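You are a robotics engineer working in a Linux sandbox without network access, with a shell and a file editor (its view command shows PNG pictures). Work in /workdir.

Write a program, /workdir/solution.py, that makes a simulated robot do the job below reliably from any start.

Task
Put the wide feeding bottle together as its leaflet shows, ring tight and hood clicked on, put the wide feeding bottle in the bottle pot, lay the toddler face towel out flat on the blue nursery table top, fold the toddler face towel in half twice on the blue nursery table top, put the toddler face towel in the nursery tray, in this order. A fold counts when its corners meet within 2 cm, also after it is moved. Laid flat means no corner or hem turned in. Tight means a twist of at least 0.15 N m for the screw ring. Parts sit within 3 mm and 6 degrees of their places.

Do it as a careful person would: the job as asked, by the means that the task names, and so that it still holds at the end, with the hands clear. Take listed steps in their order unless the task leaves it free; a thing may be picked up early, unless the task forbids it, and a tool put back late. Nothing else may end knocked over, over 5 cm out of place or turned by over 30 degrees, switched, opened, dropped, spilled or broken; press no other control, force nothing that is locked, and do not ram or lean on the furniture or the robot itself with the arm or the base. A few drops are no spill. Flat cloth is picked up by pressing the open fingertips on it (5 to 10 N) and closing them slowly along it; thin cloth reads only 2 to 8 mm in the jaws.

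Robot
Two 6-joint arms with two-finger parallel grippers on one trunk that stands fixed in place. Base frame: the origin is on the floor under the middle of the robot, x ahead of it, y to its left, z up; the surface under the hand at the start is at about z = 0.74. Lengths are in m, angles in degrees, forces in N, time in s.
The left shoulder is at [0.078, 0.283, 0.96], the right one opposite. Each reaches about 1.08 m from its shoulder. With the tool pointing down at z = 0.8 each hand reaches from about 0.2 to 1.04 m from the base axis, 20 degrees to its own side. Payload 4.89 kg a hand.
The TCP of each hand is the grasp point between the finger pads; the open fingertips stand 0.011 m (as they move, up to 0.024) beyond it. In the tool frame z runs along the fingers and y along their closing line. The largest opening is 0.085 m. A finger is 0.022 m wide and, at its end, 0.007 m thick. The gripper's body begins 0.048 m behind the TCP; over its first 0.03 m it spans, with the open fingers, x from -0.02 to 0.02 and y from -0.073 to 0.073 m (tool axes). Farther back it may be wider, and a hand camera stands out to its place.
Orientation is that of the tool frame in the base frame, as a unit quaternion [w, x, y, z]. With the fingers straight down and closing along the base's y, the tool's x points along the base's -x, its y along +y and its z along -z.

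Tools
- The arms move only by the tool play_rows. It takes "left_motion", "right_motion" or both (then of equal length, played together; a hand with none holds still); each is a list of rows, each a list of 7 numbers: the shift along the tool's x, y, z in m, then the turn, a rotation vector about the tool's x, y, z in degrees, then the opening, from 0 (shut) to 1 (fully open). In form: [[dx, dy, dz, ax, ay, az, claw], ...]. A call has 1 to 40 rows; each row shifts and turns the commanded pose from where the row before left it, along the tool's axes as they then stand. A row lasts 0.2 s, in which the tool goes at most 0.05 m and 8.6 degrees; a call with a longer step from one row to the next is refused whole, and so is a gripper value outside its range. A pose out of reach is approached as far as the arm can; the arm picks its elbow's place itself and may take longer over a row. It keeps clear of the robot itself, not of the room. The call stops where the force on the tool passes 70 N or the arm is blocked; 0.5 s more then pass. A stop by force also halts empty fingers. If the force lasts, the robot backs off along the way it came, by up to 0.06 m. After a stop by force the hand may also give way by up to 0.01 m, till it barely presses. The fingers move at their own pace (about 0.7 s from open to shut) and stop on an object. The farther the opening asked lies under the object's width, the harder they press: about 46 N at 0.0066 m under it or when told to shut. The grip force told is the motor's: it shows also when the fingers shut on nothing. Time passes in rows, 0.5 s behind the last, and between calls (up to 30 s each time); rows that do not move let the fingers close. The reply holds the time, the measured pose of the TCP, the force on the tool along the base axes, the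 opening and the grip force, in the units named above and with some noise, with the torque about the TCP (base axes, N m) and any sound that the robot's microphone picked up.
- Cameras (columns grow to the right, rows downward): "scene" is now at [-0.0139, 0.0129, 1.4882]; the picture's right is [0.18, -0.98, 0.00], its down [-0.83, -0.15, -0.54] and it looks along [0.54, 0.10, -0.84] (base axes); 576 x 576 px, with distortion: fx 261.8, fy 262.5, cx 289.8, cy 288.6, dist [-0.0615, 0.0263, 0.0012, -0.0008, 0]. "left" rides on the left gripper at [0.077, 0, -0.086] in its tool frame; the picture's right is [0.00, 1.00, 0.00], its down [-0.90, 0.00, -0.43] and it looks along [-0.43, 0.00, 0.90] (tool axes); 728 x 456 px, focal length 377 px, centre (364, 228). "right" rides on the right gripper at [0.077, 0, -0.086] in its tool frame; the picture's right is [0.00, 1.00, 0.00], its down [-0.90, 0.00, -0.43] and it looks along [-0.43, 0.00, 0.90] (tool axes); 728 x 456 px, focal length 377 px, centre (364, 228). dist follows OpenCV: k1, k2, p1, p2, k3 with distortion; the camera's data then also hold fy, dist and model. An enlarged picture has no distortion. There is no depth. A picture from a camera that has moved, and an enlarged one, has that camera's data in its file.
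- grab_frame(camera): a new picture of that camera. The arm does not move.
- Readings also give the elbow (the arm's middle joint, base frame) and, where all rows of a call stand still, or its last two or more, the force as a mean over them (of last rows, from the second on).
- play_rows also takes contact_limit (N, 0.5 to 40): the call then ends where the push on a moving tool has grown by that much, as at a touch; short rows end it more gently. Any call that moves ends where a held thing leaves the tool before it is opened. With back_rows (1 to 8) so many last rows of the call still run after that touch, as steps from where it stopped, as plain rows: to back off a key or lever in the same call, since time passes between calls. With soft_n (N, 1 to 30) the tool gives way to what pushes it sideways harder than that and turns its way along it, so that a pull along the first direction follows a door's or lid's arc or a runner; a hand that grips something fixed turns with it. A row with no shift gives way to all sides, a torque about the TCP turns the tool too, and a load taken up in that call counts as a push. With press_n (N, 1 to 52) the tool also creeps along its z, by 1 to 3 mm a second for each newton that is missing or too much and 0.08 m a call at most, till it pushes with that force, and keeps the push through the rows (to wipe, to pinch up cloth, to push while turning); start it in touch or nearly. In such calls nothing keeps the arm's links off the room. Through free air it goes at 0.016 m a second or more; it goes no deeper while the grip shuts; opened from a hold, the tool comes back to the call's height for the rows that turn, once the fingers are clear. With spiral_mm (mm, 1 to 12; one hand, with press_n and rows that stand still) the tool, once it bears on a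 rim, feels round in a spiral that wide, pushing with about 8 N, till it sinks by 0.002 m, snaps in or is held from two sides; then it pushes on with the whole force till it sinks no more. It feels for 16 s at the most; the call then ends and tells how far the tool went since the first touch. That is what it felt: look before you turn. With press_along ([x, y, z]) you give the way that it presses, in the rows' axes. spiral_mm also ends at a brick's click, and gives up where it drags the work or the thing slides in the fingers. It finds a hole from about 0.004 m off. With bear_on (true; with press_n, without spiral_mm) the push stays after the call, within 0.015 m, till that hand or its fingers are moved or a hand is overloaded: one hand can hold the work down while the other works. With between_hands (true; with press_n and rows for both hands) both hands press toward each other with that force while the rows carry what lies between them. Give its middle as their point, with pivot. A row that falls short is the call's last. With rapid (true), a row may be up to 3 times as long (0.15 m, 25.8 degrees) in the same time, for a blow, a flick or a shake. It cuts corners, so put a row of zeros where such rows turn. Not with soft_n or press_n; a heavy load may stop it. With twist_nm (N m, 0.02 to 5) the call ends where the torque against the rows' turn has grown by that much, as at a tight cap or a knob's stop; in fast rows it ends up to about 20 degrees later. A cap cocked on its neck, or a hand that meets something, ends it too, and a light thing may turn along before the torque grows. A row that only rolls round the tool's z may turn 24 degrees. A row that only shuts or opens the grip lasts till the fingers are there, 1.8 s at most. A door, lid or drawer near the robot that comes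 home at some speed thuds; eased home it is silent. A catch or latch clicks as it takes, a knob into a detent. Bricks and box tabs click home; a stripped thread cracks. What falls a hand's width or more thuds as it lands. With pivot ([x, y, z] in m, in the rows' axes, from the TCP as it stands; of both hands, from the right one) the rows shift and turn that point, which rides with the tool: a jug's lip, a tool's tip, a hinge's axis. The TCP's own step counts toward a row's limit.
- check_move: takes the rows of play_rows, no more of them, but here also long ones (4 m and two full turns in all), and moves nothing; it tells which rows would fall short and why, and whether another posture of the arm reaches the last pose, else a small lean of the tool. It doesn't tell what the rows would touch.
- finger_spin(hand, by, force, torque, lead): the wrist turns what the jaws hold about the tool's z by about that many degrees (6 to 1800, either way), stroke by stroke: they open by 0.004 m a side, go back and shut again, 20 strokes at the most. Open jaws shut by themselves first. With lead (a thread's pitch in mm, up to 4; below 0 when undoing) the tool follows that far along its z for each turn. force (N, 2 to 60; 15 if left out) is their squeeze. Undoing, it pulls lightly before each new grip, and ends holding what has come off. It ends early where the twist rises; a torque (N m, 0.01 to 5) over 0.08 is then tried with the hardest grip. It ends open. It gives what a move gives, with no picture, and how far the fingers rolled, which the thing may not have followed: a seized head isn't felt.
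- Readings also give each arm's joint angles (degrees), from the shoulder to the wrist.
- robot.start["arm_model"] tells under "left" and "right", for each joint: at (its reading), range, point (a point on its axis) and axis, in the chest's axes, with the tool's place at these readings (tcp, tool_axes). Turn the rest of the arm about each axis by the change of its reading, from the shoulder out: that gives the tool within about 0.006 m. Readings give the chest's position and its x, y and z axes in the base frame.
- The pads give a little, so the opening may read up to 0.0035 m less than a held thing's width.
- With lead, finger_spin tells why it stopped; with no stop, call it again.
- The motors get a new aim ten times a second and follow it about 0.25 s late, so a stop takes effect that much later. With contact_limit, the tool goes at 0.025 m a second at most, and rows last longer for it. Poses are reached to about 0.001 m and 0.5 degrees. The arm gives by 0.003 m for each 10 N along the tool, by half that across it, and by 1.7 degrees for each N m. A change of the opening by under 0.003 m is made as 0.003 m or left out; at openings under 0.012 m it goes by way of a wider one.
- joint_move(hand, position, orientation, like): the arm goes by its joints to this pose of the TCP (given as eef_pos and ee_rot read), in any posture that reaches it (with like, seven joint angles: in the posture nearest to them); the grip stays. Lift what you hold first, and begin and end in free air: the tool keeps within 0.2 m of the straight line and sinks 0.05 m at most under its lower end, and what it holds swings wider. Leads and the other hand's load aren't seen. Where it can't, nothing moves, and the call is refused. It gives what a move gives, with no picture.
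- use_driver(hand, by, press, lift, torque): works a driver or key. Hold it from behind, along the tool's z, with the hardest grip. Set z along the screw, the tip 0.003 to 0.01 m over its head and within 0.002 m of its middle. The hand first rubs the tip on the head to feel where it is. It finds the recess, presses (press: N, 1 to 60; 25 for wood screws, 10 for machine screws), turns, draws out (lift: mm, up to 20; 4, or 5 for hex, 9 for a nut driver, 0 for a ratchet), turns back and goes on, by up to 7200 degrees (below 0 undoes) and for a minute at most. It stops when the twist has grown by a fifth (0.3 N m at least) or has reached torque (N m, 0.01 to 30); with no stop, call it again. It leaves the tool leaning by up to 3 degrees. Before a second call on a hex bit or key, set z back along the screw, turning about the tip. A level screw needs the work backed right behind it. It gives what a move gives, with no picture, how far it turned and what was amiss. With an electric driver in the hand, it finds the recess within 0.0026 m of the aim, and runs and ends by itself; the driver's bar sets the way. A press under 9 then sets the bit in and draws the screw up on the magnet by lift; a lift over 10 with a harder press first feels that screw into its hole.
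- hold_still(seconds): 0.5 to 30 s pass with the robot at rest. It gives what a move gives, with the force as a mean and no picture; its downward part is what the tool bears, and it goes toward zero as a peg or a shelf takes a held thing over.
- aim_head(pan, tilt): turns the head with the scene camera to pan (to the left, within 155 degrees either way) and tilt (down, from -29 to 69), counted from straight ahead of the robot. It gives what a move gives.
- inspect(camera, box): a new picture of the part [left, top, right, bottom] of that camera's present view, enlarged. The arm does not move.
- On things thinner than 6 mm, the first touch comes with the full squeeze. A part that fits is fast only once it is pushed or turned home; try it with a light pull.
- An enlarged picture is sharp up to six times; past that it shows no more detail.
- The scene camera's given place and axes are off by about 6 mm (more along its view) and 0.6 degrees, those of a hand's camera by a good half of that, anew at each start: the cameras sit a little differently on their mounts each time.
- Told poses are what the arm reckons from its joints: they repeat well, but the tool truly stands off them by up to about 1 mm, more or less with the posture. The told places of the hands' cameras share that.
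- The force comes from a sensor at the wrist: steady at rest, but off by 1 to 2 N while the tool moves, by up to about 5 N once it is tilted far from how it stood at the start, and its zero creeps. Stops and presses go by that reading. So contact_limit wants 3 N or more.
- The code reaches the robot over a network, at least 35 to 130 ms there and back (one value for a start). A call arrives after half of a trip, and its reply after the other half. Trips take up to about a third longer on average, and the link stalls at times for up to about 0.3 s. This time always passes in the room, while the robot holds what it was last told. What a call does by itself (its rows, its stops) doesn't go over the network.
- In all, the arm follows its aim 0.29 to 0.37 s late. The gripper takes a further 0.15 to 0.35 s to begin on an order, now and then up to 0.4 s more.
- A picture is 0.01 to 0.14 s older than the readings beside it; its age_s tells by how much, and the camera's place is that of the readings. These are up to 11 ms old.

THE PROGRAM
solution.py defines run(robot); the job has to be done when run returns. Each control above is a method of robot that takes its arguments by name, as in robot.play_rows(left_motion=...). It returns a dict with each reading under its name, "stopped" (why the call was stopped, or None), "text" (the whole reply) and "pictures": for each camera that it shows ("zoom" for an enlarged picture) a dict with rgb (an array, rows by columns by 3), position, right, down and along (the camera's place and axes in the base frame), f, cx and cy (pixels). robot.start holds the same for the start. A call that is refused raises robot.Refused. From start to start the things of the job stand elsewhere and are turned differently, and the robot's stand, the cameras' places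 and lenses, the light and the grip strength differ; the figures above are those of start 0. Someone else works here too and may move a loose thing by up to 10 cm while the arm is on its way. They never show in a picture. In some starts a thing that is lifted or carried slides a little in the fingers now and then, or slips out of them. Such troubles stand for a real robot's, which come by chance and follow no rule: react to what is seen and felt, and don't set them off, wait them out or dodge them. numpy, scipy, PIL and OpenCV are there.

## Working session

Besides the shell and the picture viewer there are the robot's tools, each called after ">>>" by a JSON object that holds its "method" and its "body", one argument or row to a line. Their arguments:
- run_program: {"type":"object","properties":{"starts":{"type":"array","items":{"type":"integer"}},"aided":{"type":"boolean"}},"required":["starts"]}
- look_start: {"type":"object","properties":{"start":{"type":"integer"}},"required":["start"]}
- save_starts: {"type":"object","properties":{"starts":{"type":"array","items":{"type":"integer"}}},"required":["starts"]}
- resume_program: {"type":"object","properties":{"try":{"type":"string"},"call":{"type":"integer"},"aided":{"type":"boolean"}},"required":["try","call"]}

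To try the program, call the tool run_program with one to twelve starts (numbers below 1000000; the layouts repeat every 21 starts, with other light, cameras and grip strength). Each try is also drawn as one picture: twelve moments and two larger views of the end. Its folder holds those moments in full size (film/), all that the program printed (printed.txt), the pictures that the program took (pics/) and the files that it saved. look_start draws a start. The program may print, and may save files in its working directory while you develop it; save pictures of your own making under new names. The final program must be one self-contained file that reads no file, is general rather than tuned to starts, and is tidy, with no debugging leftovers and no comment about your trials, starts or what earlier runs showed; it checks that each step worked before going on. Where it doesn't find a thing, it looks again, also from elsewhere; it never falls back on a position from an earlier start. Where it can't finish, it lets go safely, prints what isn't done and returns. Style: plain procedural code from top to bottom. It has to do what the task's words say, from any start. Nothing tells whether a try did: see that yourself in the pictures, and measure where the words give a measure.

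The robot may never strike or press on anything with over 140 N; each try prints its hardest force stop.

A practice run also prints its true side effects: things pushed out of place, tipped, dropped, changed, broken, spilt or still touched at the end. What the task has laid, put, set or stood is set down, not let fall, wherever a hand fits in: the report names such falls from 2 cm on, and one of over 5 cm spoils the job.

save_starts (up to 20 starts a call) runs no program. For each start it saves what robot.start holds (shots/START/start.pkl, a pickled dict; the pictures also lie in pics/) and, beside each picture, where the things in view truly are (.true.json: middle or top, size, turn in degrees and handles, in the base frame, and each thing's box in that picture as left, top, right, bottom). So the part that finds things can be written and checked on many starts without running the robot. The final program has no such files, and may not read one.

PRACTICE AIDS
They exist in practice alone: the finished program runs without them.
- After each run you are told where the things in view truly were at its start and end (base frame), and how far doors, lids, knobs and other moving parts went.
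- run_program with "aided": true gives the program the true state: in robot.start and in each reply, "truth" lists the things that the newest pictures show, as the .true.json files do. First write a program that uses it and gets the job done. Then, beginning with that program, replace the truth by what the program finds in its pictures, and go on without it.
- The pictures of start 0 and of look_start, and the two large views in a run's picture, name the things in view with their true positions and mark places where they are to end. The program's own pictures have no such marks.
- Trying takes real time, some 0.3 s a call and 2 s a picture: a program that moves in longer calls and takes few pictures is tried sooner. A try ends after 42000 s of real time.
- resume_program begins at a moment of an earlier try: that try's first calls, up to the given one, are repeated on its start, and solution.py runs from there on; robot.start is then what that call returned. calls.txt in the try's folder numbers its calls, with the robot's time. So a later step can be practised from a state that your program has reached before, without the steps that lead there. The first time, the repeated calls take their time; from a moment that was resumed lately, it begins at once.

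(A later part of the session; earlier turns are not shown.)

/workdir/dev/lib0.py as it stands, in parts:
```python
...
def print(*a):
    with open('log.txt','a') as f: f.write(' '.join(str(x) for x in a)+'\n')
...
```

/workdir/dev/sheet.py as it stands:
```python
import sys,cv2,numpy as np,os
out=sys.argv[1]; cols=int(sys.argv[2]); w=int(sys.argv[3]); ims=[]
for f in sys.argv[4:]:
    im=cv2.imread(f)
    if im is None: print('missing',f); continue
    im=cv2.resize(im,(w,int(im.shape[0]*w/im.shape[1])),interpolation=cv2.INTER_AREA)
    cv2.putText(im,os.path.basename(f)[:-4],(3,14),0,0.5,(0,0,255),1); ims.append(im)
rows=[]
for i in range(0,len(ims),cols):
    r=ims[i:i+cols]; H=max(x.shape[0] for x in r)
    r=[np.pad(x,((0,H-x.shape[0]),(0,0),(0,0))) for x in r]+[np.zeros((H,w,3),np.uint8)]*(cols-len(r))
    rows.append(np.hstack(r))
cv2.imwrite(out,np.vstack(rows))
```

```bash
cd /workdir && cat dev/e4.py && cat dev/ids.py && cat dev/mock.py && cat dev/mk.sh && cat dev/lg.py
```

```text
def still(robot,h,n=2): play(robot,{h:[[0,0,0,0,0,0,CL[h]]]*n})
def exact(robot,h,xy):
    for i in range(2):
        d=np.r_[np.array(xy)-pose(h)[0][:2],0]
        if np.abs(d).max()<0.00015: break
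        go(robot,h,(CMD[h][0]+d,None),(None,None),tag='exact')
def two_grips(robot,h,xy,z,op,cl,yaw,cl2=None,turn=90):
    go(robot,h,([*xy,z+0.04],down(yaw+turn),op),([*xy,z],None,None,0.02),(None,None),(None,None))
    grip(robot,h,cl); p1,R1=pose(h)
    go(robot,h,(None,None,op),(None,down(yaw)),(None,None),(None,None,cl if cl2 is None else cl2),tag='second')
    p2,R2=pose(h); d=R1[:2,1]
    return p2[:2]+d*((p1-p2)[:2]@d)

def bottle_exp(robot,sid):
    T={n:np.array(truth(n)['centre']) for n in PARTS+['bottle pot']}
    h='right'
    B=T['wide feeding bottle'][:2].copy()+[0.002,-0.002]
    def rep(name,cam=h):
        snap(robot,cam,name)
        print('TRUE',name,[ (t['name'][-6:],t['centre'],t['tilt'],t['yaw']) for t in S['truth'] if t['name'] in T and 'centre' in t and np.linalg.norm(np.array(t['centre'][:2])-here(h)[:2])<0.06])
    def centre_bottle(name):
        go(robot,h,([*here(h)[:2],max(0.91,here(h)[2])],None),([*B,0.91],None))
        B[:]=two_grips(robot,h,B,0.850,0.055,0.033,0)
        go(robot,h,(None,None,0.055),([*here(h)[:2],0.91],None),(None,None)); rep(name); print('B',B)
    def yaw_for(c):
        d=B-c
        return np.degrees(np.arctan2(d[1],d[0])) if np.linalg.norm(d)<0.15 else 0
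    def fetch(n,z,op,cl,cl2,hi):
        c=T[n][:2]+[0.002,0.002]; y=0; tag=n.split()[-1]
        go(robot,h,([*here(h)[:2],max(0.91,here(h)[2])],None),([*c,0.91],down(y),op),([*c,0.84],None),(None,None))
        rep(tag+'_above')
        P=two_grips(robot,h,c,TABLE+z,op,cl,y-40,cl2,turn=90)
        off=pose(h)[1].T@np.r_[P-pose(h)[0][:2],0]
        rep(tag+'_held')
        return off
    def over(off,hi,yaw=0):
        go(robot,h,([*here(h)[:2],hi],None),([*B,hi],down(yaw)),(None,None),(None,None))
        exact(robot,h,B-(pose(h)[1]@off)[:2])
    go2(robot,[(PARK['left'],down())],[([*B,0.91],down())])
    rep('first')
    tr=np.array(truth('nursery tray')['centre'][:2]); front=[t for t in S['truth'] if t['name']=='blue nursery table top'][0]['top'][0]-0.365
    N=max(([x,y] for x in np.arange(front+0.06,front+0.38,0.01) for y in np.arange(-0.1,0.3,0.01) if reach(h,[x,y])<0.8),key=lambda q:min([np.linalg.norm(T[n][:2]-q) for n in T if 'feeding' not in n]+[np.linalg.norm(tr-q)-0.05]))
    print('spot',N)
    go(robot,h,([*B,0.85],None,0.06,0.02),(None,None),(None,None,0),([*B,0.92],None),([*N,0.92],None),([*N,0.855],None,None,0.02),(None,None),([*N,0.85],None),(None,None),(None,None,0.055))
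    B[:]=np.array(N)+0.002
    centre_bottle('centred0')
    # sleeve
    zs,cl={0:(0.022,0.052),6:(0.022,0.046),12:(0.030,0.050),3:(0.026,0.048)}[sid]
    off=fetch('grip sleeve',zs,0.075,0.056,cl,0)
    p=here(h)
    go(robot,h,(p+[0,0,0.012],None,None,0.006),(None,None),(None,None)); rep('sleeve_up')
    note(robot.hold_still(seconds=2)); show(h); rep('sleeve_up2')
    go(robot,h,(p+[0,0,0.04],None,None,0.02),(p+[0,0,0.01],None,None,0.03),(None,None)); rep('sleeve_up3')
    over(off*0,0.845+zs+0.015); rep('sleeve_over')
    go(robot,h,([*here(h)[:2],0.808],None),step=0.005,contact_limit=3); rep('sleeve_down')
    if S['stopped']:
        grip(robot,h,0.054); rep('sleeve_relaxed')
        go(robot,h,([*here(h)[:2],0.808],None),step=0.005,contact_limit=4); rep('sleeve_down2')
    go(robot,h,(None,None,0.07),([*B,0.91],None),(None,None)); rep('sleeve_on')
    centre_bottle('centred1')
    off=fetch('air vent',0.032,0.055,0.033,0.030,0)
    over(off,0.89); rep('vent_over')
    go(robot,h,([*here(h)[:2],0.858],None),step=0.003,contact_limit=4); rep('vent_down')
    go(robot,h,(None,None,0.055),([*B,0.91],None),(None,None)); rep('vent_on')
    # teat
    if sid in (0,6): zt,c1,c2={0:0.0225,6:0.0215}[sid],0.033,0.032
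    else: zt,c1,c2={12:0.028,3:0.034}[sid],0.024,{12:0.018,3:0.0}[sid]
    off=fetch('amber teat',zt,0.05,c1,c2,0)
    p=here(h)
    go(robot,h,(p+[0,0,0.012],None,None,0.006),(None,None),(None,None)); rep('teat_up')
    over(off,0.85+zt+0.015); rep('teat_over')
    go(robot,h,([*here(h)[:2],0.845+zt],None),step=0.002,contact_limit=3); rep('teat_down')
    go(robot,h,(None,None,0.055),([*B,0.91],None),(None,None)); rep('teat_on')
    centre_bottle('centred2')
    off=fetch('screw ring',0.022,0.068,0.046,0,0)
    over(off,0.92,100); rep('ring_over')
    go(robot,h,([*here(h)[:2],0.882],None),(None,None),(None,None),step=0.015)
    C=B-(pose(h)[1]@off)[:2]
    for k,d in enumerate({0:[(0,0),(0.5,0),(0,1.0),(0,0)],6:[(0,0),(-0.5,0),(-1,0),(0,0)],12:[(0,0),(0,0.5),(1.5,0),(0,0)],3:[(0,0),(0,-0.5),(0,-1.5),(0,0)]}[sid]):
        exact(robot,h,C+np.array(d)/1000); still(robot,h,3); show(h,'free')
        go(robot,h,([*here(h)[:2],0.855],None),step=0.002,contact_limit=4,tag=f'offset {d}')
        note(robot.play_rows(right_motion=[[0,0,0,0,0,0,0]]*3,press_n=8)); show(h,'pressed'); print('TORQUE',S['right_wrist_torque']); sync(h); CMD[h]=(CMD[h][0]-[0,0,0.0035],CMD[h][1])
        rep(f'ring_down{k}')
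        if k<3: go(robot,h,([*here(h)[:2],0.882],None),(None,None),(None,None),step=0.008); print('TORQUE',S['right_wrist_torque'])
    if pose(h)[0][2]>0.868:
        r=note(robot.play_rows(right_motion=[[0,0,0,0,0,0,0]]*3,press_n=10,spiral_mm=3)); show(h,'spiral'); sync(h); rep('ring_spiral')
    def roll(a,step=8,lead=0.,**kw):
        n=int(np.ceil(abs(a)/step))
        r=note(robot.play_rows(right_motion=[[0,0,lead*a/n/360,0,0,a/n,CL[h]]]*n,**kw)); sync(h,True); show(h,f'roll {a} {kw}'); return r
    roll(200,20,press_n=8); rep('ring_turned')
    H=np.array([0.55,-0.05,0.98]); Q=down(-75,-80)
    z0=pose(h)[0][2]-TABLE
    CMD[h]=(CMD[h][0],down(yaw_of(h)))
    go(robot,h,([*B,TABLE+z0+0.015],None),step=0.005)
    resync(robot,h); rep('lifted')
    top=H+[0,0,z0-0.062]
    go2(robot,[(H-0.12*Q[:,2]+[0,0,0.03],Q,0.085),(H-0.07*Q[:,2],None)],[([*B,top[2]],None),(top,down(-100))])
    snap(robot,'left','holder_view')
    go(robot,'left',(H,None),step=0.02)
    grip(robot,'left',0); show(h)
    zoom_at(robot,top-[0,0,0.04],'two_hands_zoom',0.13)
    for k in range(5):
        grip(robot,h,0.062); roll(-(130-yaw_of(h)),23.5); grip(robot,h,0)
        r=roll(240,12,0.003,twist_nm=0.25); show('left')
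        if r['stopped']: break
    rep('tight')
    CMD[h]=(CMD[h][0],down(yaw_of(h)))
    go(robot,'left',(None,None,0.085),(H-0.09*Q[:,2],None),(H-0.15*Q[:,2]+[0,0,0.05],None),(PARK['left'],down()))
    go(robot,h,([*B,here(h)[2]],down()),([*B,TABLE+z0+0.005],None))
    go(robot,h,([*B,TABLE+z0-0.02],None),step=0.003,contact_limit=4); resync(robot,h); B[:]=pose(h)[0][:2]
    go(robot,h,(None,None,0.07),([*B,0.93],None),(None,None)); rep('stood')
    off=fetch('teat hood',0.04,0.07,0.047,0,0)
    over(off,0.945); rep('hood_over')
    go(robot,h,([*here(h)[:2],0.87],None),step=0.003,contact_limit=5); rep('hood_down')
    r=note(robot.play_rows(right_motion=[[0,0,0,0,0,0,0]]*4,press_n=40)); show(h,'pressed'); sync(h); zh=here(h)[2]; CMD[h]=(CMD[h][0]-[0,0,0.017],CMD[h][1])
    go(robot,h,([*here(h)[:2],zh+0.03],None),step=0.015); resync(robot,h); show(h); rep('hood_lifted')
    P=T['bottle pot'][:2]
    go(robot,h,([*here(h)[:2],zh+0.09],None),([*P,zh+0.09],None),(None,None)); rep('pot_over')
    go(robot,h,([*P,zh-0.01],None),step=0.005,contact_limit=4)
    go(robot,h,(None,None,0.075),([*P,0.98],None),(None,None)); rep('pot_in')
    zoom_at(robot,[*P,0.82],'pot_zoom',0.12)

def clear_parts(robot):
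    tray=np.array(truth('nursery tray')['centre'])
    go2(robot,[(PARK['left'],down())],[(None,down())],step=0.14,rapid=True)
    for i,n in enumerate(PARTS):
        t=truth(n); c=np.array(t['centre'][:2]); h='right' if reach('right',c)<0.88 else 'left'
        if h=='left': go(robot,'right',(PARK['right'],None),step=0.14,rapid=True)
        z=max(0.765,t['foot_top_z'][1]-0.015)
        go(robot,h,([*c,0.90],None,0.085),(None,None),([*c,z],None,None,0.07),(None,None),step=0.14,rapid=True)
        grip(robot,h,0)
        d=[tray[0]-0.2+0.06*i,tray[1]-0.22] if h=='right' else [0.5+0.05*i,0.78+tray[1]+0.3-0.05]
        go(robot,h,([*c,0.92],None),([*d,0.92],None),([*d,z+0.01],None),(None,None,0.085),(None,None),(None,None),(None,None),(None,None),([*d,0.92],None),step=0.14,rapid=True)
        if h=='left': go(robot,'left',(PARK['left'],None),step=0.14,rapid=True)
    go(robot,'right',(PARK['right'],None),step=0.14,rapid=True)

def unit(v): v=np.array(v,float); return v/np.linalg.norm(v)
def outline(pic,M):
    g=np.arange(-0.32,0.32,0.001); X,Y=np.meshgrid(M[0]+g,M[1]+g,indexing='ij')
    uv=proj(pic,np.stack([X,Y,X*0+0.743],-1)).astype(np.float32)
    im=cv2.GaussianBlur(cv2.remap(pic['rgb'],uv[...,0],uv[...,1],cv2.INTER_LINEAR).astype(np.float32),(0,0),1)
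    r,gr,b=im[...,0],im[...,1],im[...,2]
    m=((r-b)>0.3*(r+b)+3)&(r>0.95*gr)&(gr>0.55*r)
    c=max(cv2.findContours(m.astype(np.uint8),cv2.RETR_EXTERNAL,cv2.CHAIN_APPROX_NONE)[0],key=cv2.contourArea)
    P=c[:,0,::-1]*0.001-0.32+M[:2]
    s=np.r_[0,np.cumsum(np.linalg.norm(np.diff(np.vstack([P,P[:1]]),axis=0),axis=1))]; t=np.arange(0,s[-1],0.002)
    P=np.stack([np.interp(t,s[:-1],P[:,i],period=s[-1]) for i in (0,1)],1)
    if (P[:,0]*np.roll(P[:,1],-1)-P[:,1]*np.roll(P[:,0],-1)).sum()<0: P=P[::-1]
    a=np.roll(P,-12,0)-P; b=np.roll(P,12,0)-P
    ang=np.degrees(np.arctan2(a[:,0]*b[:,1]-a[:,1]*b[:,0],(a*b).sum(1)))%360
    n=len(P); out=[]
    for i in range(n):
        if ang[i]<135 and ang[i]<=ang[np.arange(i-10,i+11)%n].min() and not any(np.linalg.norm(o['p']-P[i])<0.01 for o in out):
            out.append(dict(p=P[i],e=[unit(P[(i+20)%n]-P[(i+3)%n]),unit(P[(i-20)%n]-P[(i-3)%n])],ang=ang[i]))
    return P,out,cv2.contourArea(c)*1e-6
AWAY={'left':[0.45,0.45,1.0],'right':[0.45,-0.35,1.0]}
def hands(robot,paths,tag='',step=0.048,**kw):
    r=play(robot,{h:rows_for(h,paths[h],step) for h in paths},**kw)
    for h in paths: show(h,tag)
    return r
def together(robot,pts,tag='',step=0.048,**kw):
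    rows={h:[] for h in pts[0]}
    for w in pts:
        n=1
        for h in w:
            keep=CMD[h],CL[h]; n=max(n,len(rows_for(h,[w[h]],step))); CMD[h],CL[h]=keep
        for h in w:
            p,R=CMD[h]; q=p if w[h][0] is None else np.array(w[h][0]); Q=R if w[h][1] is None else w[h][1]
            rv=Rot.from_matrix(R.T@Q).as_rotvec()
            for i in range(1,n+1): rows[h]+=rows_for(h,[(p+(q-p)*i/n,R@Rot.from_rotvec(rv*i/n).as_matrix(),*w[h][2:3])],0.0481)[:99]
    r=play(robot,rows,**kw)
    for h in rows: show(h,tag)
    return r
def look(robot,name,M):
    hands(robot,{h:[([*here(h)[:2],max(0.9,here(h)[2])],None),(AWAY[h],down(-45 if h=='left' else 45))] for h in AWAY if np.linalg.norm(here(h)-AWAY[h])>0.02} or {'left':[(None,None)]},step=0.09,rapid=True)
    pic=zoom_at(robot,M,name,0.3); t=truth('toddler face towel'); C=np.array(t['own_corners'])
    print('TOWEL',name,t['own_corners'],t['lies_open'],t['top_z'])
    P,cs,area=outline(pic,M)
    for c in cs:
        d=np.linalg.norm(C[:,:2]-c['p'],axis=1); c['k']=int(d.argmin()) if d.min()<0.025 and C[d.argmin(),2]<0.762 else None
        if c['k'] is not None: c['p']=C[c['k'],:2]; c['alone']=np.sort(np.linalg.norm(C[:,:2]-c['p'],axis=1))[1]>0.035
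    print('area',round(area,4),[(c['k'],np.round(c['p'],3).tolist(),round(c['ang'])) for c in cs])
    return C,cs,t['lies_open'],P
def yaw_closing(h,n):
    y=np.degrees(np.arctan2(-n[0],n[1])); mid=-70 if h=='left' else 70
    return (y-mid+90)%180-90+mid
def pinch(robot,spots,w,f=7,name='pinch',top=0.772):
    together(robot,[{h:([*here(h)[:2],max(here(h)[2],0.87)],None) for h in spots},{h:([*s[0],0.87],down(s[1]),w) for h,s in spots.items()},{h:([*s[0],0.81],None) for h,s in spots.items()},{h:(None,None) for h in spots}])
    for h in spots: snap(robot,h,name+'_pre_'+h)
    hands(robot,{h:[([*s[0],top],None,None,0.02)] for h,s in spots.items()})
    n=8
    play(robot,{h:[[0,0,0,0,0,0,w/0.085]]*2+[[0,0,0,0,0,0,w/0.085*(1-(i+1)/n)] for i in range(n)]+[[0,0,0,0,0,0,0]] for h in spots},press_n=f)
    for h in spots: CL[h]=0.; show(h,f'pinched w={w}'); snap(robot,h,name+'_'+h)
    hands(robot,{h:[([*here(h)[:2],here(h)[2]+0.025],None,None,0.0125),(None,None),(None,None)] for h in spots})
    for h in spots: sync(h)
    return all(S[h+'_opening']>0.0015 for h in spots)
def let_go(robot,hs,w,press):
    if press:
        n=5
        play(robot,{h:[[0,0,0,0,0,0,0]]*2+[[0,0,0,0,0,0,w/0.085*(i+1)/n] for i in range(n)] for h in hs},press_n=press)
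        for h in hs: CL[h]=w/0.085; show(h,'opened')
    else: hands(robot,{h:[(None,None,w)] for h in hs})
    hands(robot,{h:[([*here(h)[:2],here(h)[2]+0.03],None,None,0.015),([*here(h)[:2],0.88],None)] for h in hs})
    for h in hs: sync(h)
def drag_lay(robot,h,M,L,name):
    s=1 if h=='left' else -1
    a=np.array([M[0]-0.02,M[1]+s*(L/2-0.0)]); z=TABLE+0.022+L+0.03
    go(robot,h,([*here(h)[:2],min(z,1.02)],None),([*a,z],down(-s*45)),(None,None),(None,None))
    zoom_at(robot,[*a,0.95],name+'_hang',0.3); t=truth('toddler face towel'); print('HANG',t['own_corners'],t['lies_open'])
    L=min(L,z-0.022-min(c[2] for c in t['own_corners']))
    a2=np.array([M[0]-0.02,M[1]+s*(L/2+0.01)])
    go(robot,h,([*a2,TABLE+0.022+L+0.01],None),([a2[0],a2[1]-s*0.3*L,TABLE+0.022+0.78*L],None,None,0.035),([a2[0],a2[1]-s*(L+0.01),TABLE+0.032],None,None,0.035))
    let_go(robot,[h],0.05,0)
def towel_exp(robot,sid):
    V={2:0,12:1,13:2,16:3,17:4,18:5,19:6,20:7,10:8}[sid]
    b,w=[(0.025,0.06),(0.035,0.06),(0.015,0.07),(0.03,0.075)][V%4]; a=0.018
    t=truth('toddler face towel'); c=np.array(t['centre']); top=t['top_z']
    tb=[t for t in S['truth'] if t['name']=='blue nursery table top'][0]['top']
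    tray=truth('nursery tray'); bas=truth('small towel basket')
    M=np.array([tb[0]-0.14,(tray['centre'][1]+bas['centre'][1])/2,0.74]); print('M',M,'b,w',b,w)
    clear_parts(robot)
    L='left'
    if V%2:
        for dz in (0.02,0.035,0.05):
            go(robot,L,([*c[:2],0.9],down(),0.06),([*c[:2],top-dz+0.016],None,None,0.025)); grip(robot,L,0)
            if S['left_opening']>0.0015: break
        drag_lay(robot,L,M,0.34,'heap')
    else:
        pinch(robot,{L:(c[:2],0)},0.06,name='heap',top=0.795); drag_lay(robot,L,M,0.26,'heap')
    good=0; fails=0
    for it in range(6):
        C,cs,op,P=look(robot,f'look{it}',M)
        if op>0.97 and good: break
        real=[c for c in cs if c['k'] is not None and c['alone']]
        pairs=[(p,q) for p in real for q in real if (p['k']-q['k'])%2 and p['p'][1]>q['p'][1] and np.linalg.norm(p['p']-q['p'])>0.2]
        bb,ww=(b,w) if not fails else (0.04,0.075)
        if pairs:
            p,q=min(pairs,key=lambda s:abs(s[0]['ang']-88)+abs(s[1]['ang']-88)-30*abs(unit(s[0]['p']-s[1]['p'])[1]))
            u=unit(p['p']-q['p']); spots={}
            n=np.array([u[1],-u[0]]); side=np.sign((P.mean(0)-p['p'])@n); n*=side
            for h,c,s in (('left',p,-1),('right',q,1)):
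                e=max(c['e'],key=lambda e:s*e@u); m=np.array([e[1],-e[0]]); m*=np.sign(m@(c['e'][0]+c['e'][1]))
                spots[h]=(c['p']+e*(a if c['ang']>70 else 0.03)+m*(bb if c['ang']>70 else 0.012),yaw_closing(h,m))
            if not pinch(robot,spots,ww,name=f'pair{it}'):
                fails+=1; let_go(robot,spots,0.05,0); continue
            fails=0
            x0=M[0]+side*0.13; z=TABLE+0.33; D=0.24
            mid=(here('left')+here('right'))[:2]/2
            together(robot,[{h:([*(mid+(here(h)[:2]-mid)*0.97),0.95],None) for h in spots},{h:([x0,M[1]+s*D/2,z],down(-s*90)) for h,s in (('left',1),('right',-1))}],step=0.04)
            together(robot,[{h:([x0,M[1]+s*0.142,z],None) for h,s in (('left',1),('right',-1))}],step=0.003,contact_limit=3,tag='stretch')
            D=here('left')[1]-here('right')[1]-(0.012 if S['stopped'] else 0.004); print('width',D)
            zoom_at(robot,[x0,M[1],0.92],f'pair{it}_hang',0.3); t=truth('toddler face towel'); print('HANG',t['own_corners'],t['lies_open'])
            together(robot,[{h:([x,M[1]+s*D/2,zz],None) for h,s in (('left',1),('right',-1))} for x,zz in ((x0,TABLE+0.295),(x0-side*0.08,TABLE+0.235),(x0-side*0.25,TABLE+0.05),(x0-side*0.26,TABLE+0.032))],step=0.03)
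            let_go(robot,spots,ww,4 if V%3 else 0); good+=1
        else:
            c=min(real or cs,key=lambda c:abs(c['ang']-85)+(0 if c['k'] is None else 2000*(C[c['k'],2]-0.743)))
            h='left' if c['p'][1]>M[1]-0.05 else 'right'
            e,m=c['e']; m=np.array([e[1],-e[0]]); m*=np.sign(m@(c['e'][0]+c['e'][1]))
            if not pinch(robot,{h:(c['p']+e*a+m*bb,yaw_closing(h,m))},ww,name=f'one{it}'):
                fails+=1; let_go(robot,[h],0.05,0); continue
            fails=0
            drag_lay(robot,h,M,0.39,f'one{it}')
    else:
        C,cs,op,P=look(robot,'look6',M)
        if op<0.9: return
    Q=C[:,:2]; k=min(range(4),key=lambda k:(Q[k]+Q[(k+1)%4])[0]*(1 if V%2 else -1))
    src=[k,(k+1)%4]; dst=[(k+3)%4,(k+2)%4]
    if Q[src[0],1]<Q[src[1],1]: src=src[::-1]; dst=dst[::-1]
    if V in (2,5):
        k=max(range(4),key=lambda k:(Q[k]+Q[(k+1)%4])[1]); src=[k,(k+1)%4]; dst=[(k+3)%4,(k+2)%4]
        if Q[src[0],0]<Q[src[1],0]: src=src[::-1]; dst=dst[::-1]
    def fold(spots,ends,name,bb,ww):
        for k in range(2):
            if pinch(robot,spots,ww,name=name+str(k)): break
            let_go(robot,spots,ww,4); ww=0.078
        st={h:here(h)[:2] for h in spots}; span=np.mean([np.linalg.norm(ends[h]-st[h]) for h in spots])
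        together(robot,[{h:([*(st[h]+(ends[h]-st[h])*f),TABLE+0.034+hh*0.105],None) for h in spots} for f,hh in ((0.12,0.5),(0.35,0.9),(0.6,0.9),(0.88,0.5),(1,0))],step=0.02)
        zoom_at(robot,M,name+'_held',0.3); print('HELD',truth('toddler face towel')['own_corners'])
        let_go(robot,spots,0.05,0)
    spots={}; ends={}
    for h,i,j,o in (('left',src[0],dst[0],src[1]),('right',src[1],dst[1],src[0])):
        e=unit(Q[o]-Q[i]); m=unit(Q[j]-Q[i])
        spots[h]=(Q[i]+e*a+m*b,yaw_closing(h,m)); ends[h]=Q[j]+e*a-m*(b+w/2-0.015)
    fold(spots,ends,'foldA',b,w)
    C,cs,op,P=look(robot,'folded1',M); Q=C[:,:2]; print('GAPS',[np.round(Q[i]-Q[j],3).tolist() for i,j in zip(src,dst)],'along',np.round(m,2))
    m=unit(Q[dst[1]]-Q[dst[0]]); e=np.array([m[1],-m[0]]); e*=np.sign(e@(P.mean(0)-Q[dst[0]])); wid=((P-Q[dst[0]])@e).max(); print('strip',wid)
    if V in (2,5):
        hs=['right','left']
        spots={h:(Q[dst[0]]+e*d+m*b,yaw_closing(h,m)) for h,d in zip(hs,(0.012,0.135))}
        for h in hs:
            o=spots[other(h)][0]-spots[h][0]; y=spots[h][1]
            if np.array([-np.cos(np.radians(y)),-np.sin(np.radians(y))])@o>0: spots[h]=(spots[h][0],y+(180 if h=='right' else -180))
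        ends={h:Q[dst[1]]+e*d-m*(b+w/2-0.015) for h,d in zip(hs,(0.012,0.135))}
        together(robot,[{h:([*(s[0]+(s[0]-spots[other(h)][0])*0.6),0.9],down(s[1]/2)) for h,s in spots.items()},{h:(None,down(s[1])) for h,s in spots.items()}])
    else:
        spots={'left':(Q[dst[0]]+e*0.07+m*b,yaw_closing('left',m))}; ends={'left':Q[dst[1]]+e*0.07-m*(b+w/2-0.015)}
    fold(spots,ends,'foldB',b,w)
    C,cs,op,P=look(robot,'folded2',M); Q=C[:,:2]; print('GAPS',np.round(Q-Q[dst[1]],3).tolist(),'along',np.round(m,2))
    K=Q[dst[1]]; ext=((K-P)@m).max(); print('extent',ext)
    mode=V%3
    spot=K+e*0.07-m*{0:ext-0.02,1:0.025,2:0.075}[mode]; body={0:m,1:-m,2:m}[mode]
    h='right'; y=yaw_closing(h,m)
    pinch(robot,{h:(spot,y)},0.075,name='stack',top=0.785)
    T=np.array(tray['centre'][:2]); ty=np.radians((tray['yaw']+45)%90-45); v=np.array([-np.sin(ty),np.cos(ty)]); v*=np.sign(v@body)
    y2=y+np.degrees(np.arctan2(body[0]*v[1]-body[1]*v[0],body@v))
    go(robot,h,([*(spot+body*0.04),0.86],None,None,0.02),([*(spot+body*0.04),0.95],None,None,0.03),([*(T+v*0.05),0.95],down(y2),None,0.03),(None,None))
    zoom_at(robot,[*T,0.85],'stack_hang',0.2); print('HANG',truth('toddler face towel')['own_corners'])
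    if mode==2: go(robot,h,([*T,0.85],None),([*T,0.785],None),step=0.015)
    else: go(robot,h,([*(T+v*0.06),0.90],None),([*(T+v*0.02),0.865],None),([*(T-v*0.05),0.785],None),step=0.015)
    let_go(robot,[h],0.075,4 if V>3 else 0)
    C,cs,op,P=look(robot,'in_tray',np.r_[T,0.74]); print('GAPS',np.round(C-C[dst[1]],3).tolist())

def run(robot):
    begin(robot)
    sid=start_id(); print('start',sid)
    try:
        if sid in (0,6,3): bottle_exp(robot,sid)
        else: towel_exp(robot,sid)
    except Exception:
        import traceback; print(traceback.format_exc()); raise
    print('wall',time.strftime('%H:%M:%S'))
IDS={(0.539, 0.1547, 1.0608): 3, (0.5339, 0.1717, 1.072): 23, (0.6043, 0.2628, 1.0267): 8, (0.5352, 0.2674, 1.0479): 42, (0.5409, 0.1472, 1.0542): 5, (0.574, 0.2001, 1.0168): 17, (0.6975, 0.3214, 1.0346): 21, (0.6236, 0.4249, 1.0577): 9, (0.5033, 0.2466, 1.1188): 2, (0.5221, 0.2036, 1.0203): 11, (0.6171, 0.2838, 1.017): 25, (0.5862, 0.453, 1.1054): 13, (0.5988, 0.3078, 1.086): 6, (0.5698, 0.3436, 1.0916): 14, (0.5842, 0.4461, 1.0847): 19, (0.5373, 0.1605, 1.0759): 24, (0.5317, 0.1761, 1.1054): 7, (0.65, 0.362, 1.0948): 0, (0.6634, 0.3322, 1.1047): 22, (0.5393, 0.1535, 1.1022): 20, (0.6209, 0.2565, 1.1014): 10, (0.573, 0.2296, 1.1071): 18, (0.6161, 0.3309, 1.1172): 15, (0.705, 0.3928, 1.0401): 43, (0.6203, 0.2044, 1.0949): 12, (0.5438, 0.1366, 1.0903): 16, (0.6131, 0.3511, 1.07): 4, (0.5246, 0.3086, 1.0631): 1}
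def start_id():
    k=min(IDS,key=lambda k:np.linalg.norm(np.array(k)-S['left_eef_pos']))
    return IDS[k]
"""kinematic stand-in for the robot, to catch crashes and bad rows before a real try"""
import sys,pickle,json,copy,os,importlib.util,numpy as np
from scipy.spatial.transform import Rotation as Rot
sys.path.insert(0,'/workdir/dev'); import kin
class Refused(Exception): pass
class Mock:
    Refused=Refused
    def __init__(s,sid):
        s.start=pickle.load(open(f'/workdir/shots/{sid}/start.pkl','rb')); s.truth=json.load(open(f'/workdir/shots/{sid}/pics/000_scene.true.json'))['things']
        s.start['truth']=s.truth; s.t=0; s.n=0
        s.P={h:np.array(s.start[h+'_eef_pos']) for h in('left','right')}
        s.R={h:Rot.from_quat(np.roll(s.start[h+'_ee_rot'],-1)).as_matrix() for h in s.P}; s.o={h:0.085 for h in s.P}
        s.q={h:np.array(s.start[h+'_joint angles']) for h in s.P}
    def rep(s,**k):
        d={a:b for a,b in s.start.items() if a!='pictures'}; d['pictures']={}; d['time']=s.t; d['text']='time: 0'; s.n+=1
        for h in s.P:
            d[h+'_eef_pos']=s.P[h].tolist(); d[h+'_ee_rot']=np.roll(Rot.from_matrix(s.R[h]).as_quat(),1).tolist(); d[h+'_opening']=s.o[h]; d[h+'_joint angles']=s.q[h].tolist()
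        d.update(k); return d
    def play_rows(s,left_motion=None,right_motion=None,rapid=False,**k):
        if left_motion and right_motion: assert len(left_motion)==len(right_motion)
        for h,m in(('left',left_motion),('right',right_motion)):
            if not m: continue
            assert 1<=len(m)<=40; json.dumps(m); worst=0
            for r in m:
                r=np.array(r); f=3 if rapid else 1
                assert np.linalg.norm(r[:3])<=0.05*f and 0<=r[6]<=1,r
                assert np.linalg.norm(r[3:6])<=(24 if np.abs(r[:5]).max()<1e-3 and not rapid else 8.6*f),r
                s.P[h]=s.P[h]+s.R[h]@r[:3]; s.R[h]=s.R[h]@Rot.from_rotvec(r[3:6],degrees=True).as_matrix(); s.o[h]=r[6]*0.085
                s.q[h],e=kin.ik(h,s.q[h],s.P[h],s.R[h]); worst=max(worst,e)
            if worst>0.002:
                s.q[h]=kin.walk(h,s.P[h],s.R[h])[0]
            if worst>0.002: sys.stderr.write(f'call {s.n} {h} out of reach {worst:.3f} {s.P[h].round(3)} {s.q[h].round()}\n')
        s.t+=0.2*len(left_motion or right_motion)+0.7
        return s.rep()
    def grab_frame(s,camera): return s.rep(pictures={camera:s.start['pictures'][camera]})
    def inspect(s,camera,box): return s.rep(pictures={'zoom':s.start['pictures'][camera]})
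    def hold_still(s,seconds): s.t+=seconds+0.5; return s.rep()
    def finger_spin(s,**k): return s.rep()
    def aim_head(s,**k): return s.rep()
    def check_move(s,**k): return s.rep()
if __name__=='__main__':
    os.makedirs('/tmp/mock',exist_ok=True); os.chdir('/tmp/mock')
    for sid in sys.argv[1:]:
        sp=importlib.util.spec_from_file_location('sol','/workdir/solution.py'); m=importlib.util.module_from_spec(sp); sp.loader.exec_module(m)
        r=Mock(int(sid)); m.run(r); print(sid,'ok',r.n,'calls',round(r.t),'s')
#!/bin/bash
cd /workdir; cat "$@" > solution.py; python3 -m py_compile solution.py
import sys,re,os
W=int(os.environ.get('W',160))
for f in sys.argv[1:] or ['/dev/stdin']:
  for l in open(f):
    l=l.rstrip()
    for a,b in [(r"'stops so far[^']*',? ?",''),(r' T=\[[^]]*\]',''),('right p=','R'),('left p=','L'),(r'\.\d w\d+\]',']'),(r'\[\]',''),(r'stopped in row (\d+) \(\w+ hand\): the force on the tool changed by as much as was asked',r'touch\1'),(r'stopped in row \d+ \(\w+ hand\): ',''),(r'(gf=\S+) \[[-0-9., ]+\]',r'\1'),(r'F=\[[^]]*, ([-0-9.]+)\]',r'Fz \1'),(r'yaw=\S+ ',''),(', ',','),(r'\b0\.','.'),(' +',' ')]: l=re.sub(a,b,l)
    print(l[:W])
```

```bash
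cd /workdir && ls runs | tr '\n' ' ' && echo && ls runs/008_start0 | tr '\n' ' ' && python3 - <<'E'
import pickle,json
p,t,S=pickle.load(open('runs/008_start19/look0.pkl','rb'))
print({k:(v.shape if hasattr(v,'shape') and v.ndim>1 else v) for k,v in p.items()})
for x in json.load(open('shots/0/pics/000_scene.true.json'))['things']: print(x)
print([k for k in S])
E
python3 dev/sheet.py /tmp/a.png 3 576 shots/0/pics/000_scene.png shots/9/pics/000_scene.png shots/20/pics/000_scene.png
```

```text
003_start0 004_start0 005_start0 005_start12 005_start6 006_start0 007_start0 007_start12 007_start13 007_start15 007_start16 007_start2 007_start3 007_start6 007_start8 008_start0 008_start10 008_start12 008_start13 008_start16 008_start17 008_start18 008_start19 008_start2 008_start20 008_start3 008_start6 
calls.txt centred0.pkl centred0.png centred1.pkl centred1.png centred2.pkl centred2.png film film.png first.pkl first.png holder_view.pkl holder_view.png hood_above.pkl hood_above.png hood_down.pkl hood_down.png hood_held.pkl hood_held.png hood_lifted.pkl hood_lifted.png hood_over.pkl hood_over.png lifted.pkl lifted.png log.txt pics pot_in.pkl pot_in.png pot_over.pkl pot_over.png pot_zoom.pkl pot_zoom.png printed.txt ring_above.pkl ring_above.png ring_down0.pkl ring_down0.png ring_down1.pkl ring_down1.png ring_down2.pkl ring_down2.png ring_down3.pkl ring_down3.png ring_held.pkl ring_held.png ring_over.pkl ring_over.png ring_turned.pkl ring_turned.png sleeve_above.pkl sleeve_above.png sleeve_down.pkl sleeve_down.png sleeve_held.pkl sleeve_held.png sleeve_on.pkl sleeve_on.png sleeve_over.pkl sleeve_over.png sleeve_up.pkl sleeve_up.png sleeve_up2.pkl sleeve_up2.png sleeve_up3.pkl sleeve_up3.png solution.py stood.pkl stood.png teat_above.pkl teat_above.png teat_down.pkl teat_down.png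 teat_held.pkl teat_held.png teat_on.pkl teat_on.png teat_over.pkl teat_over.png teat_up.pkl teat_up.png tight.pkl tight.png two_hands_zoom.pkl two_hands_zoom.png vent_above.pkl vent_above.png vent_down.pkl vent_down.png vent_held.pkl vent_held.png vent_on.pkl vent_on.png vent_over.pkl vent_over.png {'position': array([-0.0084,  0.0146,  1.4952]), 'right': array([ 0.1844, -0.9828,  0.    ]), 'down': array([-0.772 , -0.1449, -0.6188]), 'along': array([ 0.6082,  0.1141, -0.7855]), 'f': 941.3, 'cx': 334.2, 'cy': 328.5, 'age_s': 0.019, 'rgb': (576, 576, 3)}
{'name': 'wide feeding bottle', 'centre': [0.593, -0.027, 0.792], 'size': [0.056, 0.056, 0.105], 'yaw': 84.0, 'tilt': 0, 'foot_top_z': [0.74, 0.845], 'box': [323, 244, 341, 273]}
{'name': 'grip sleeve', 'centre': [0.658, 0.096, 0.756], 'size': [0.059, 0.059, 0.032], 'yaw': 127.0, 'tilt': 0, 'foot_top_z': [0.74, 0.772], 'box': [292, 238, 308, 255]}
{'name': 'air vent', 'centre': [0.541, 0.263, 0.75], 'size': [0.036, 0.036, 0.021], 'yaw': -76.0, 'tilt': 0, 'foot_top_z': [0.74, 0.761], 'box': [244, 260, 254, 269]}
{'name': 'amber teat', 'centre': [0.475, 0.199, 0.76], 'size': [0.036, 0.036, 0.04], 'yaw': 114.0, 'tilt': 0, 'foot_top_z': [0.74, 0.779], 'box': [257, 277, 267, 289]}
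{'name': 'screw ring', 'centre': [0.519, 0.11, 0.751], 'size': [0.051, 0.051, 0.022], 'yaw': -159.0, 'tilt': 0, 'foot_top_z': [0.74, 0.762], 'box': [282, 269, 297, 284]}
{'name': 'teat hood', 'centre': [0.421, -0.03, 0.766], 'size': [0.051, 0.051, 0.052], 'yaw': 76.0, 'tilt': 0, 'foot_top_z': [0.74, 0.791], 'box': [319, 296, 335, 314]}
{'name': 'bottle pot', 'top': [0.368, -0.138, 0.744], 'size': [0.053, 0.053], 'yaw': -108.0}
{'name': 'toddler face towel', 'centre': [0.53, 0.475, 0.767], 'corners': [[0.611, 0.541, 0.774], [0.464, 0.573, 0.747], [0.459, 0.437, 0.769], [0.62, 0.433, 0.747]], 'top_z': 0.803, 'own_corners': [[0.61, 0.503, 0.776], [0.62, 0.433, 0.747], [0.601, 0.451, 0.76], [0.464, 0.573, 0.747]], 'lies_open': 0.26, 'box': [161, 236, 215, 279]}
{'name': 'blue nursery table top', 'top': [0.655, 0.15, 0.74], 'size': [1.34, 0.73], 'yaw': -90.0}
{'name': 'nursery tray', 'top': [0.592, -0.212, 0.744], 'size': [0.204, 0.214], 'yaw': -98.0}
{'name': 'nursery tray', 'centre': [0.592, -0.212, 0.757], 'size': [0.21, 0.22, 0.035], 'yaw': -98.0, 'tilt': 0, 'foot_top_z': [0.74, 0.775], 'box': [348, 240, 416, 305]}
{'name': 'bottle pot', 'centre': [0.368, -0.138, 0.77], 'size': [0.08, 0.08, 0.06], 'yaw': -108.0, 'tilt': 0, 'foot_top_z': [0.74, 0.8], 'box': [347, 307, 377, 339]}
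{'name': 'bottle leaflet', 'centre': [0.854, 0.161, 0.873], 'size': [0.42, 0.193, 0.265], 'yaw': -97.0, 'tilt': 0, 'foot_top_z': [0.74, 1.005], 'box': [238, 138, 355, 240]}
{'name': 'small towel basket', 'centre': [0.531, 0.512, 0.762], 'size': [0.22, 0.25, 0.045], 'yaw': -113.0, 'tilt': 0, 'foot_top_z': [0.74, 0.785], 'box': [137, 222, 224, 294]}
['stopped', 'text', 'time', 'left_eef_pos', 'left_ee_rot', 'left_contact_force', 'left_wrist_torque', 'left_opening', 'left_grip_force', 'left_joint angles', 'left_elbow', 'right_eef_pos', 'right_ee_rot', 'right_contact_force', 'right_wrist_torque', 'right_opening', 'right_grip_force', 'right_joint angles', 'right_elbow', 'chest position', 'chest axes', 'head pan, tilt', 'truth', 'arm_model', 'scene', "left joints allow a turn about the tool's z of", "right joints allow a turn about the tool's z of", 'left_mean force', 'right_mean force']
```

View /tmp/a.png

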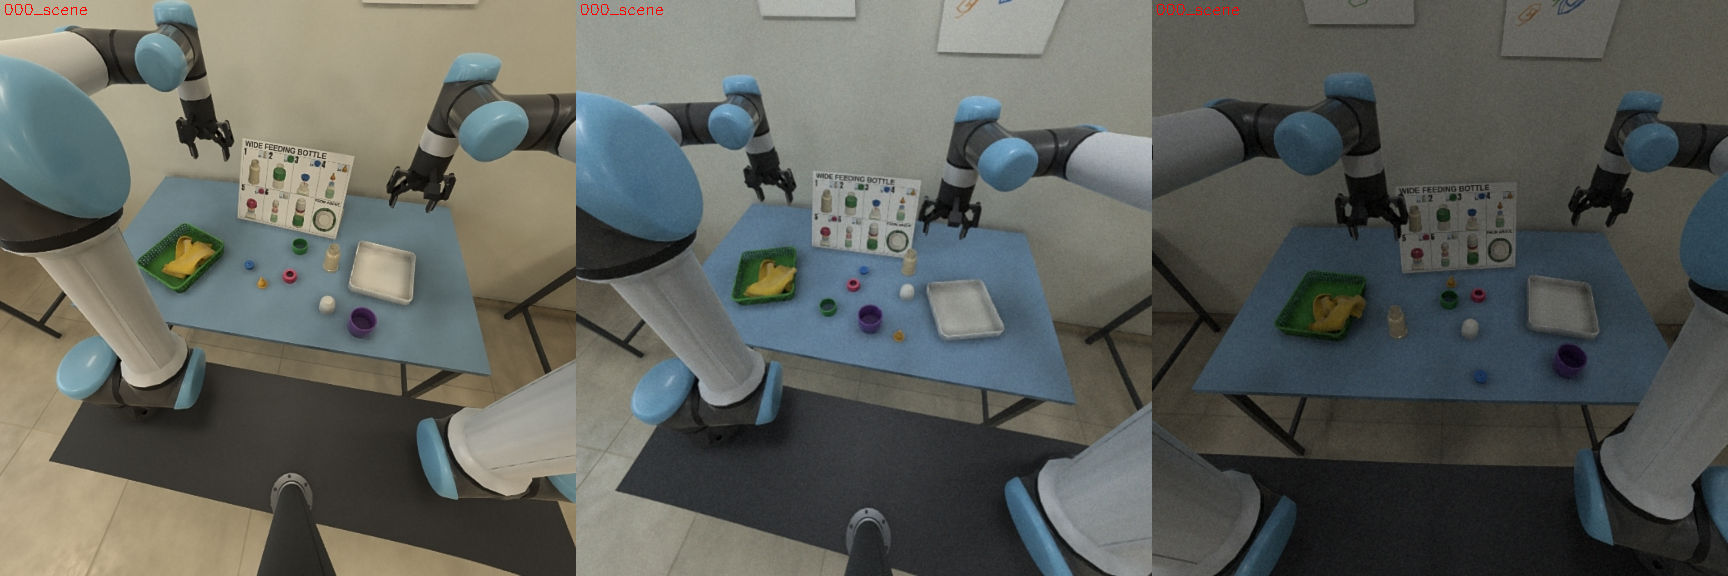

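```bash
cd /workdir
cd runs/008_start0 && python3 ../../dev/sheet.py /tmp/a.png 3 600 first.png sleeve_above.png vent_above.png teat_above.png ring_above.png hood_above.png holder_view.png pot_over.png ../007_start6/teat_on.png; ls ../007_start6 | grep png | tr '\n' ' '
```

```text
back.png cal0.png cal1.png cal2.png centred.png film.png holder_view.png lifted.png more.png ring_above.png ring_down.png ring_held.png ring_over.png ring_turned.png sleeve_above.png sleeve_down.png sleeve_held.png sleeve_on.png sleeve_over.png sleeve_relaxed.png stroke0.png stroke1.png stroke2.png teat_above.png teat_held.png teat_on.png teat_over.png two_hands.png two_hands_zoom.png vent_above.png vent_held.png vent_on.png vent_over.png 
```

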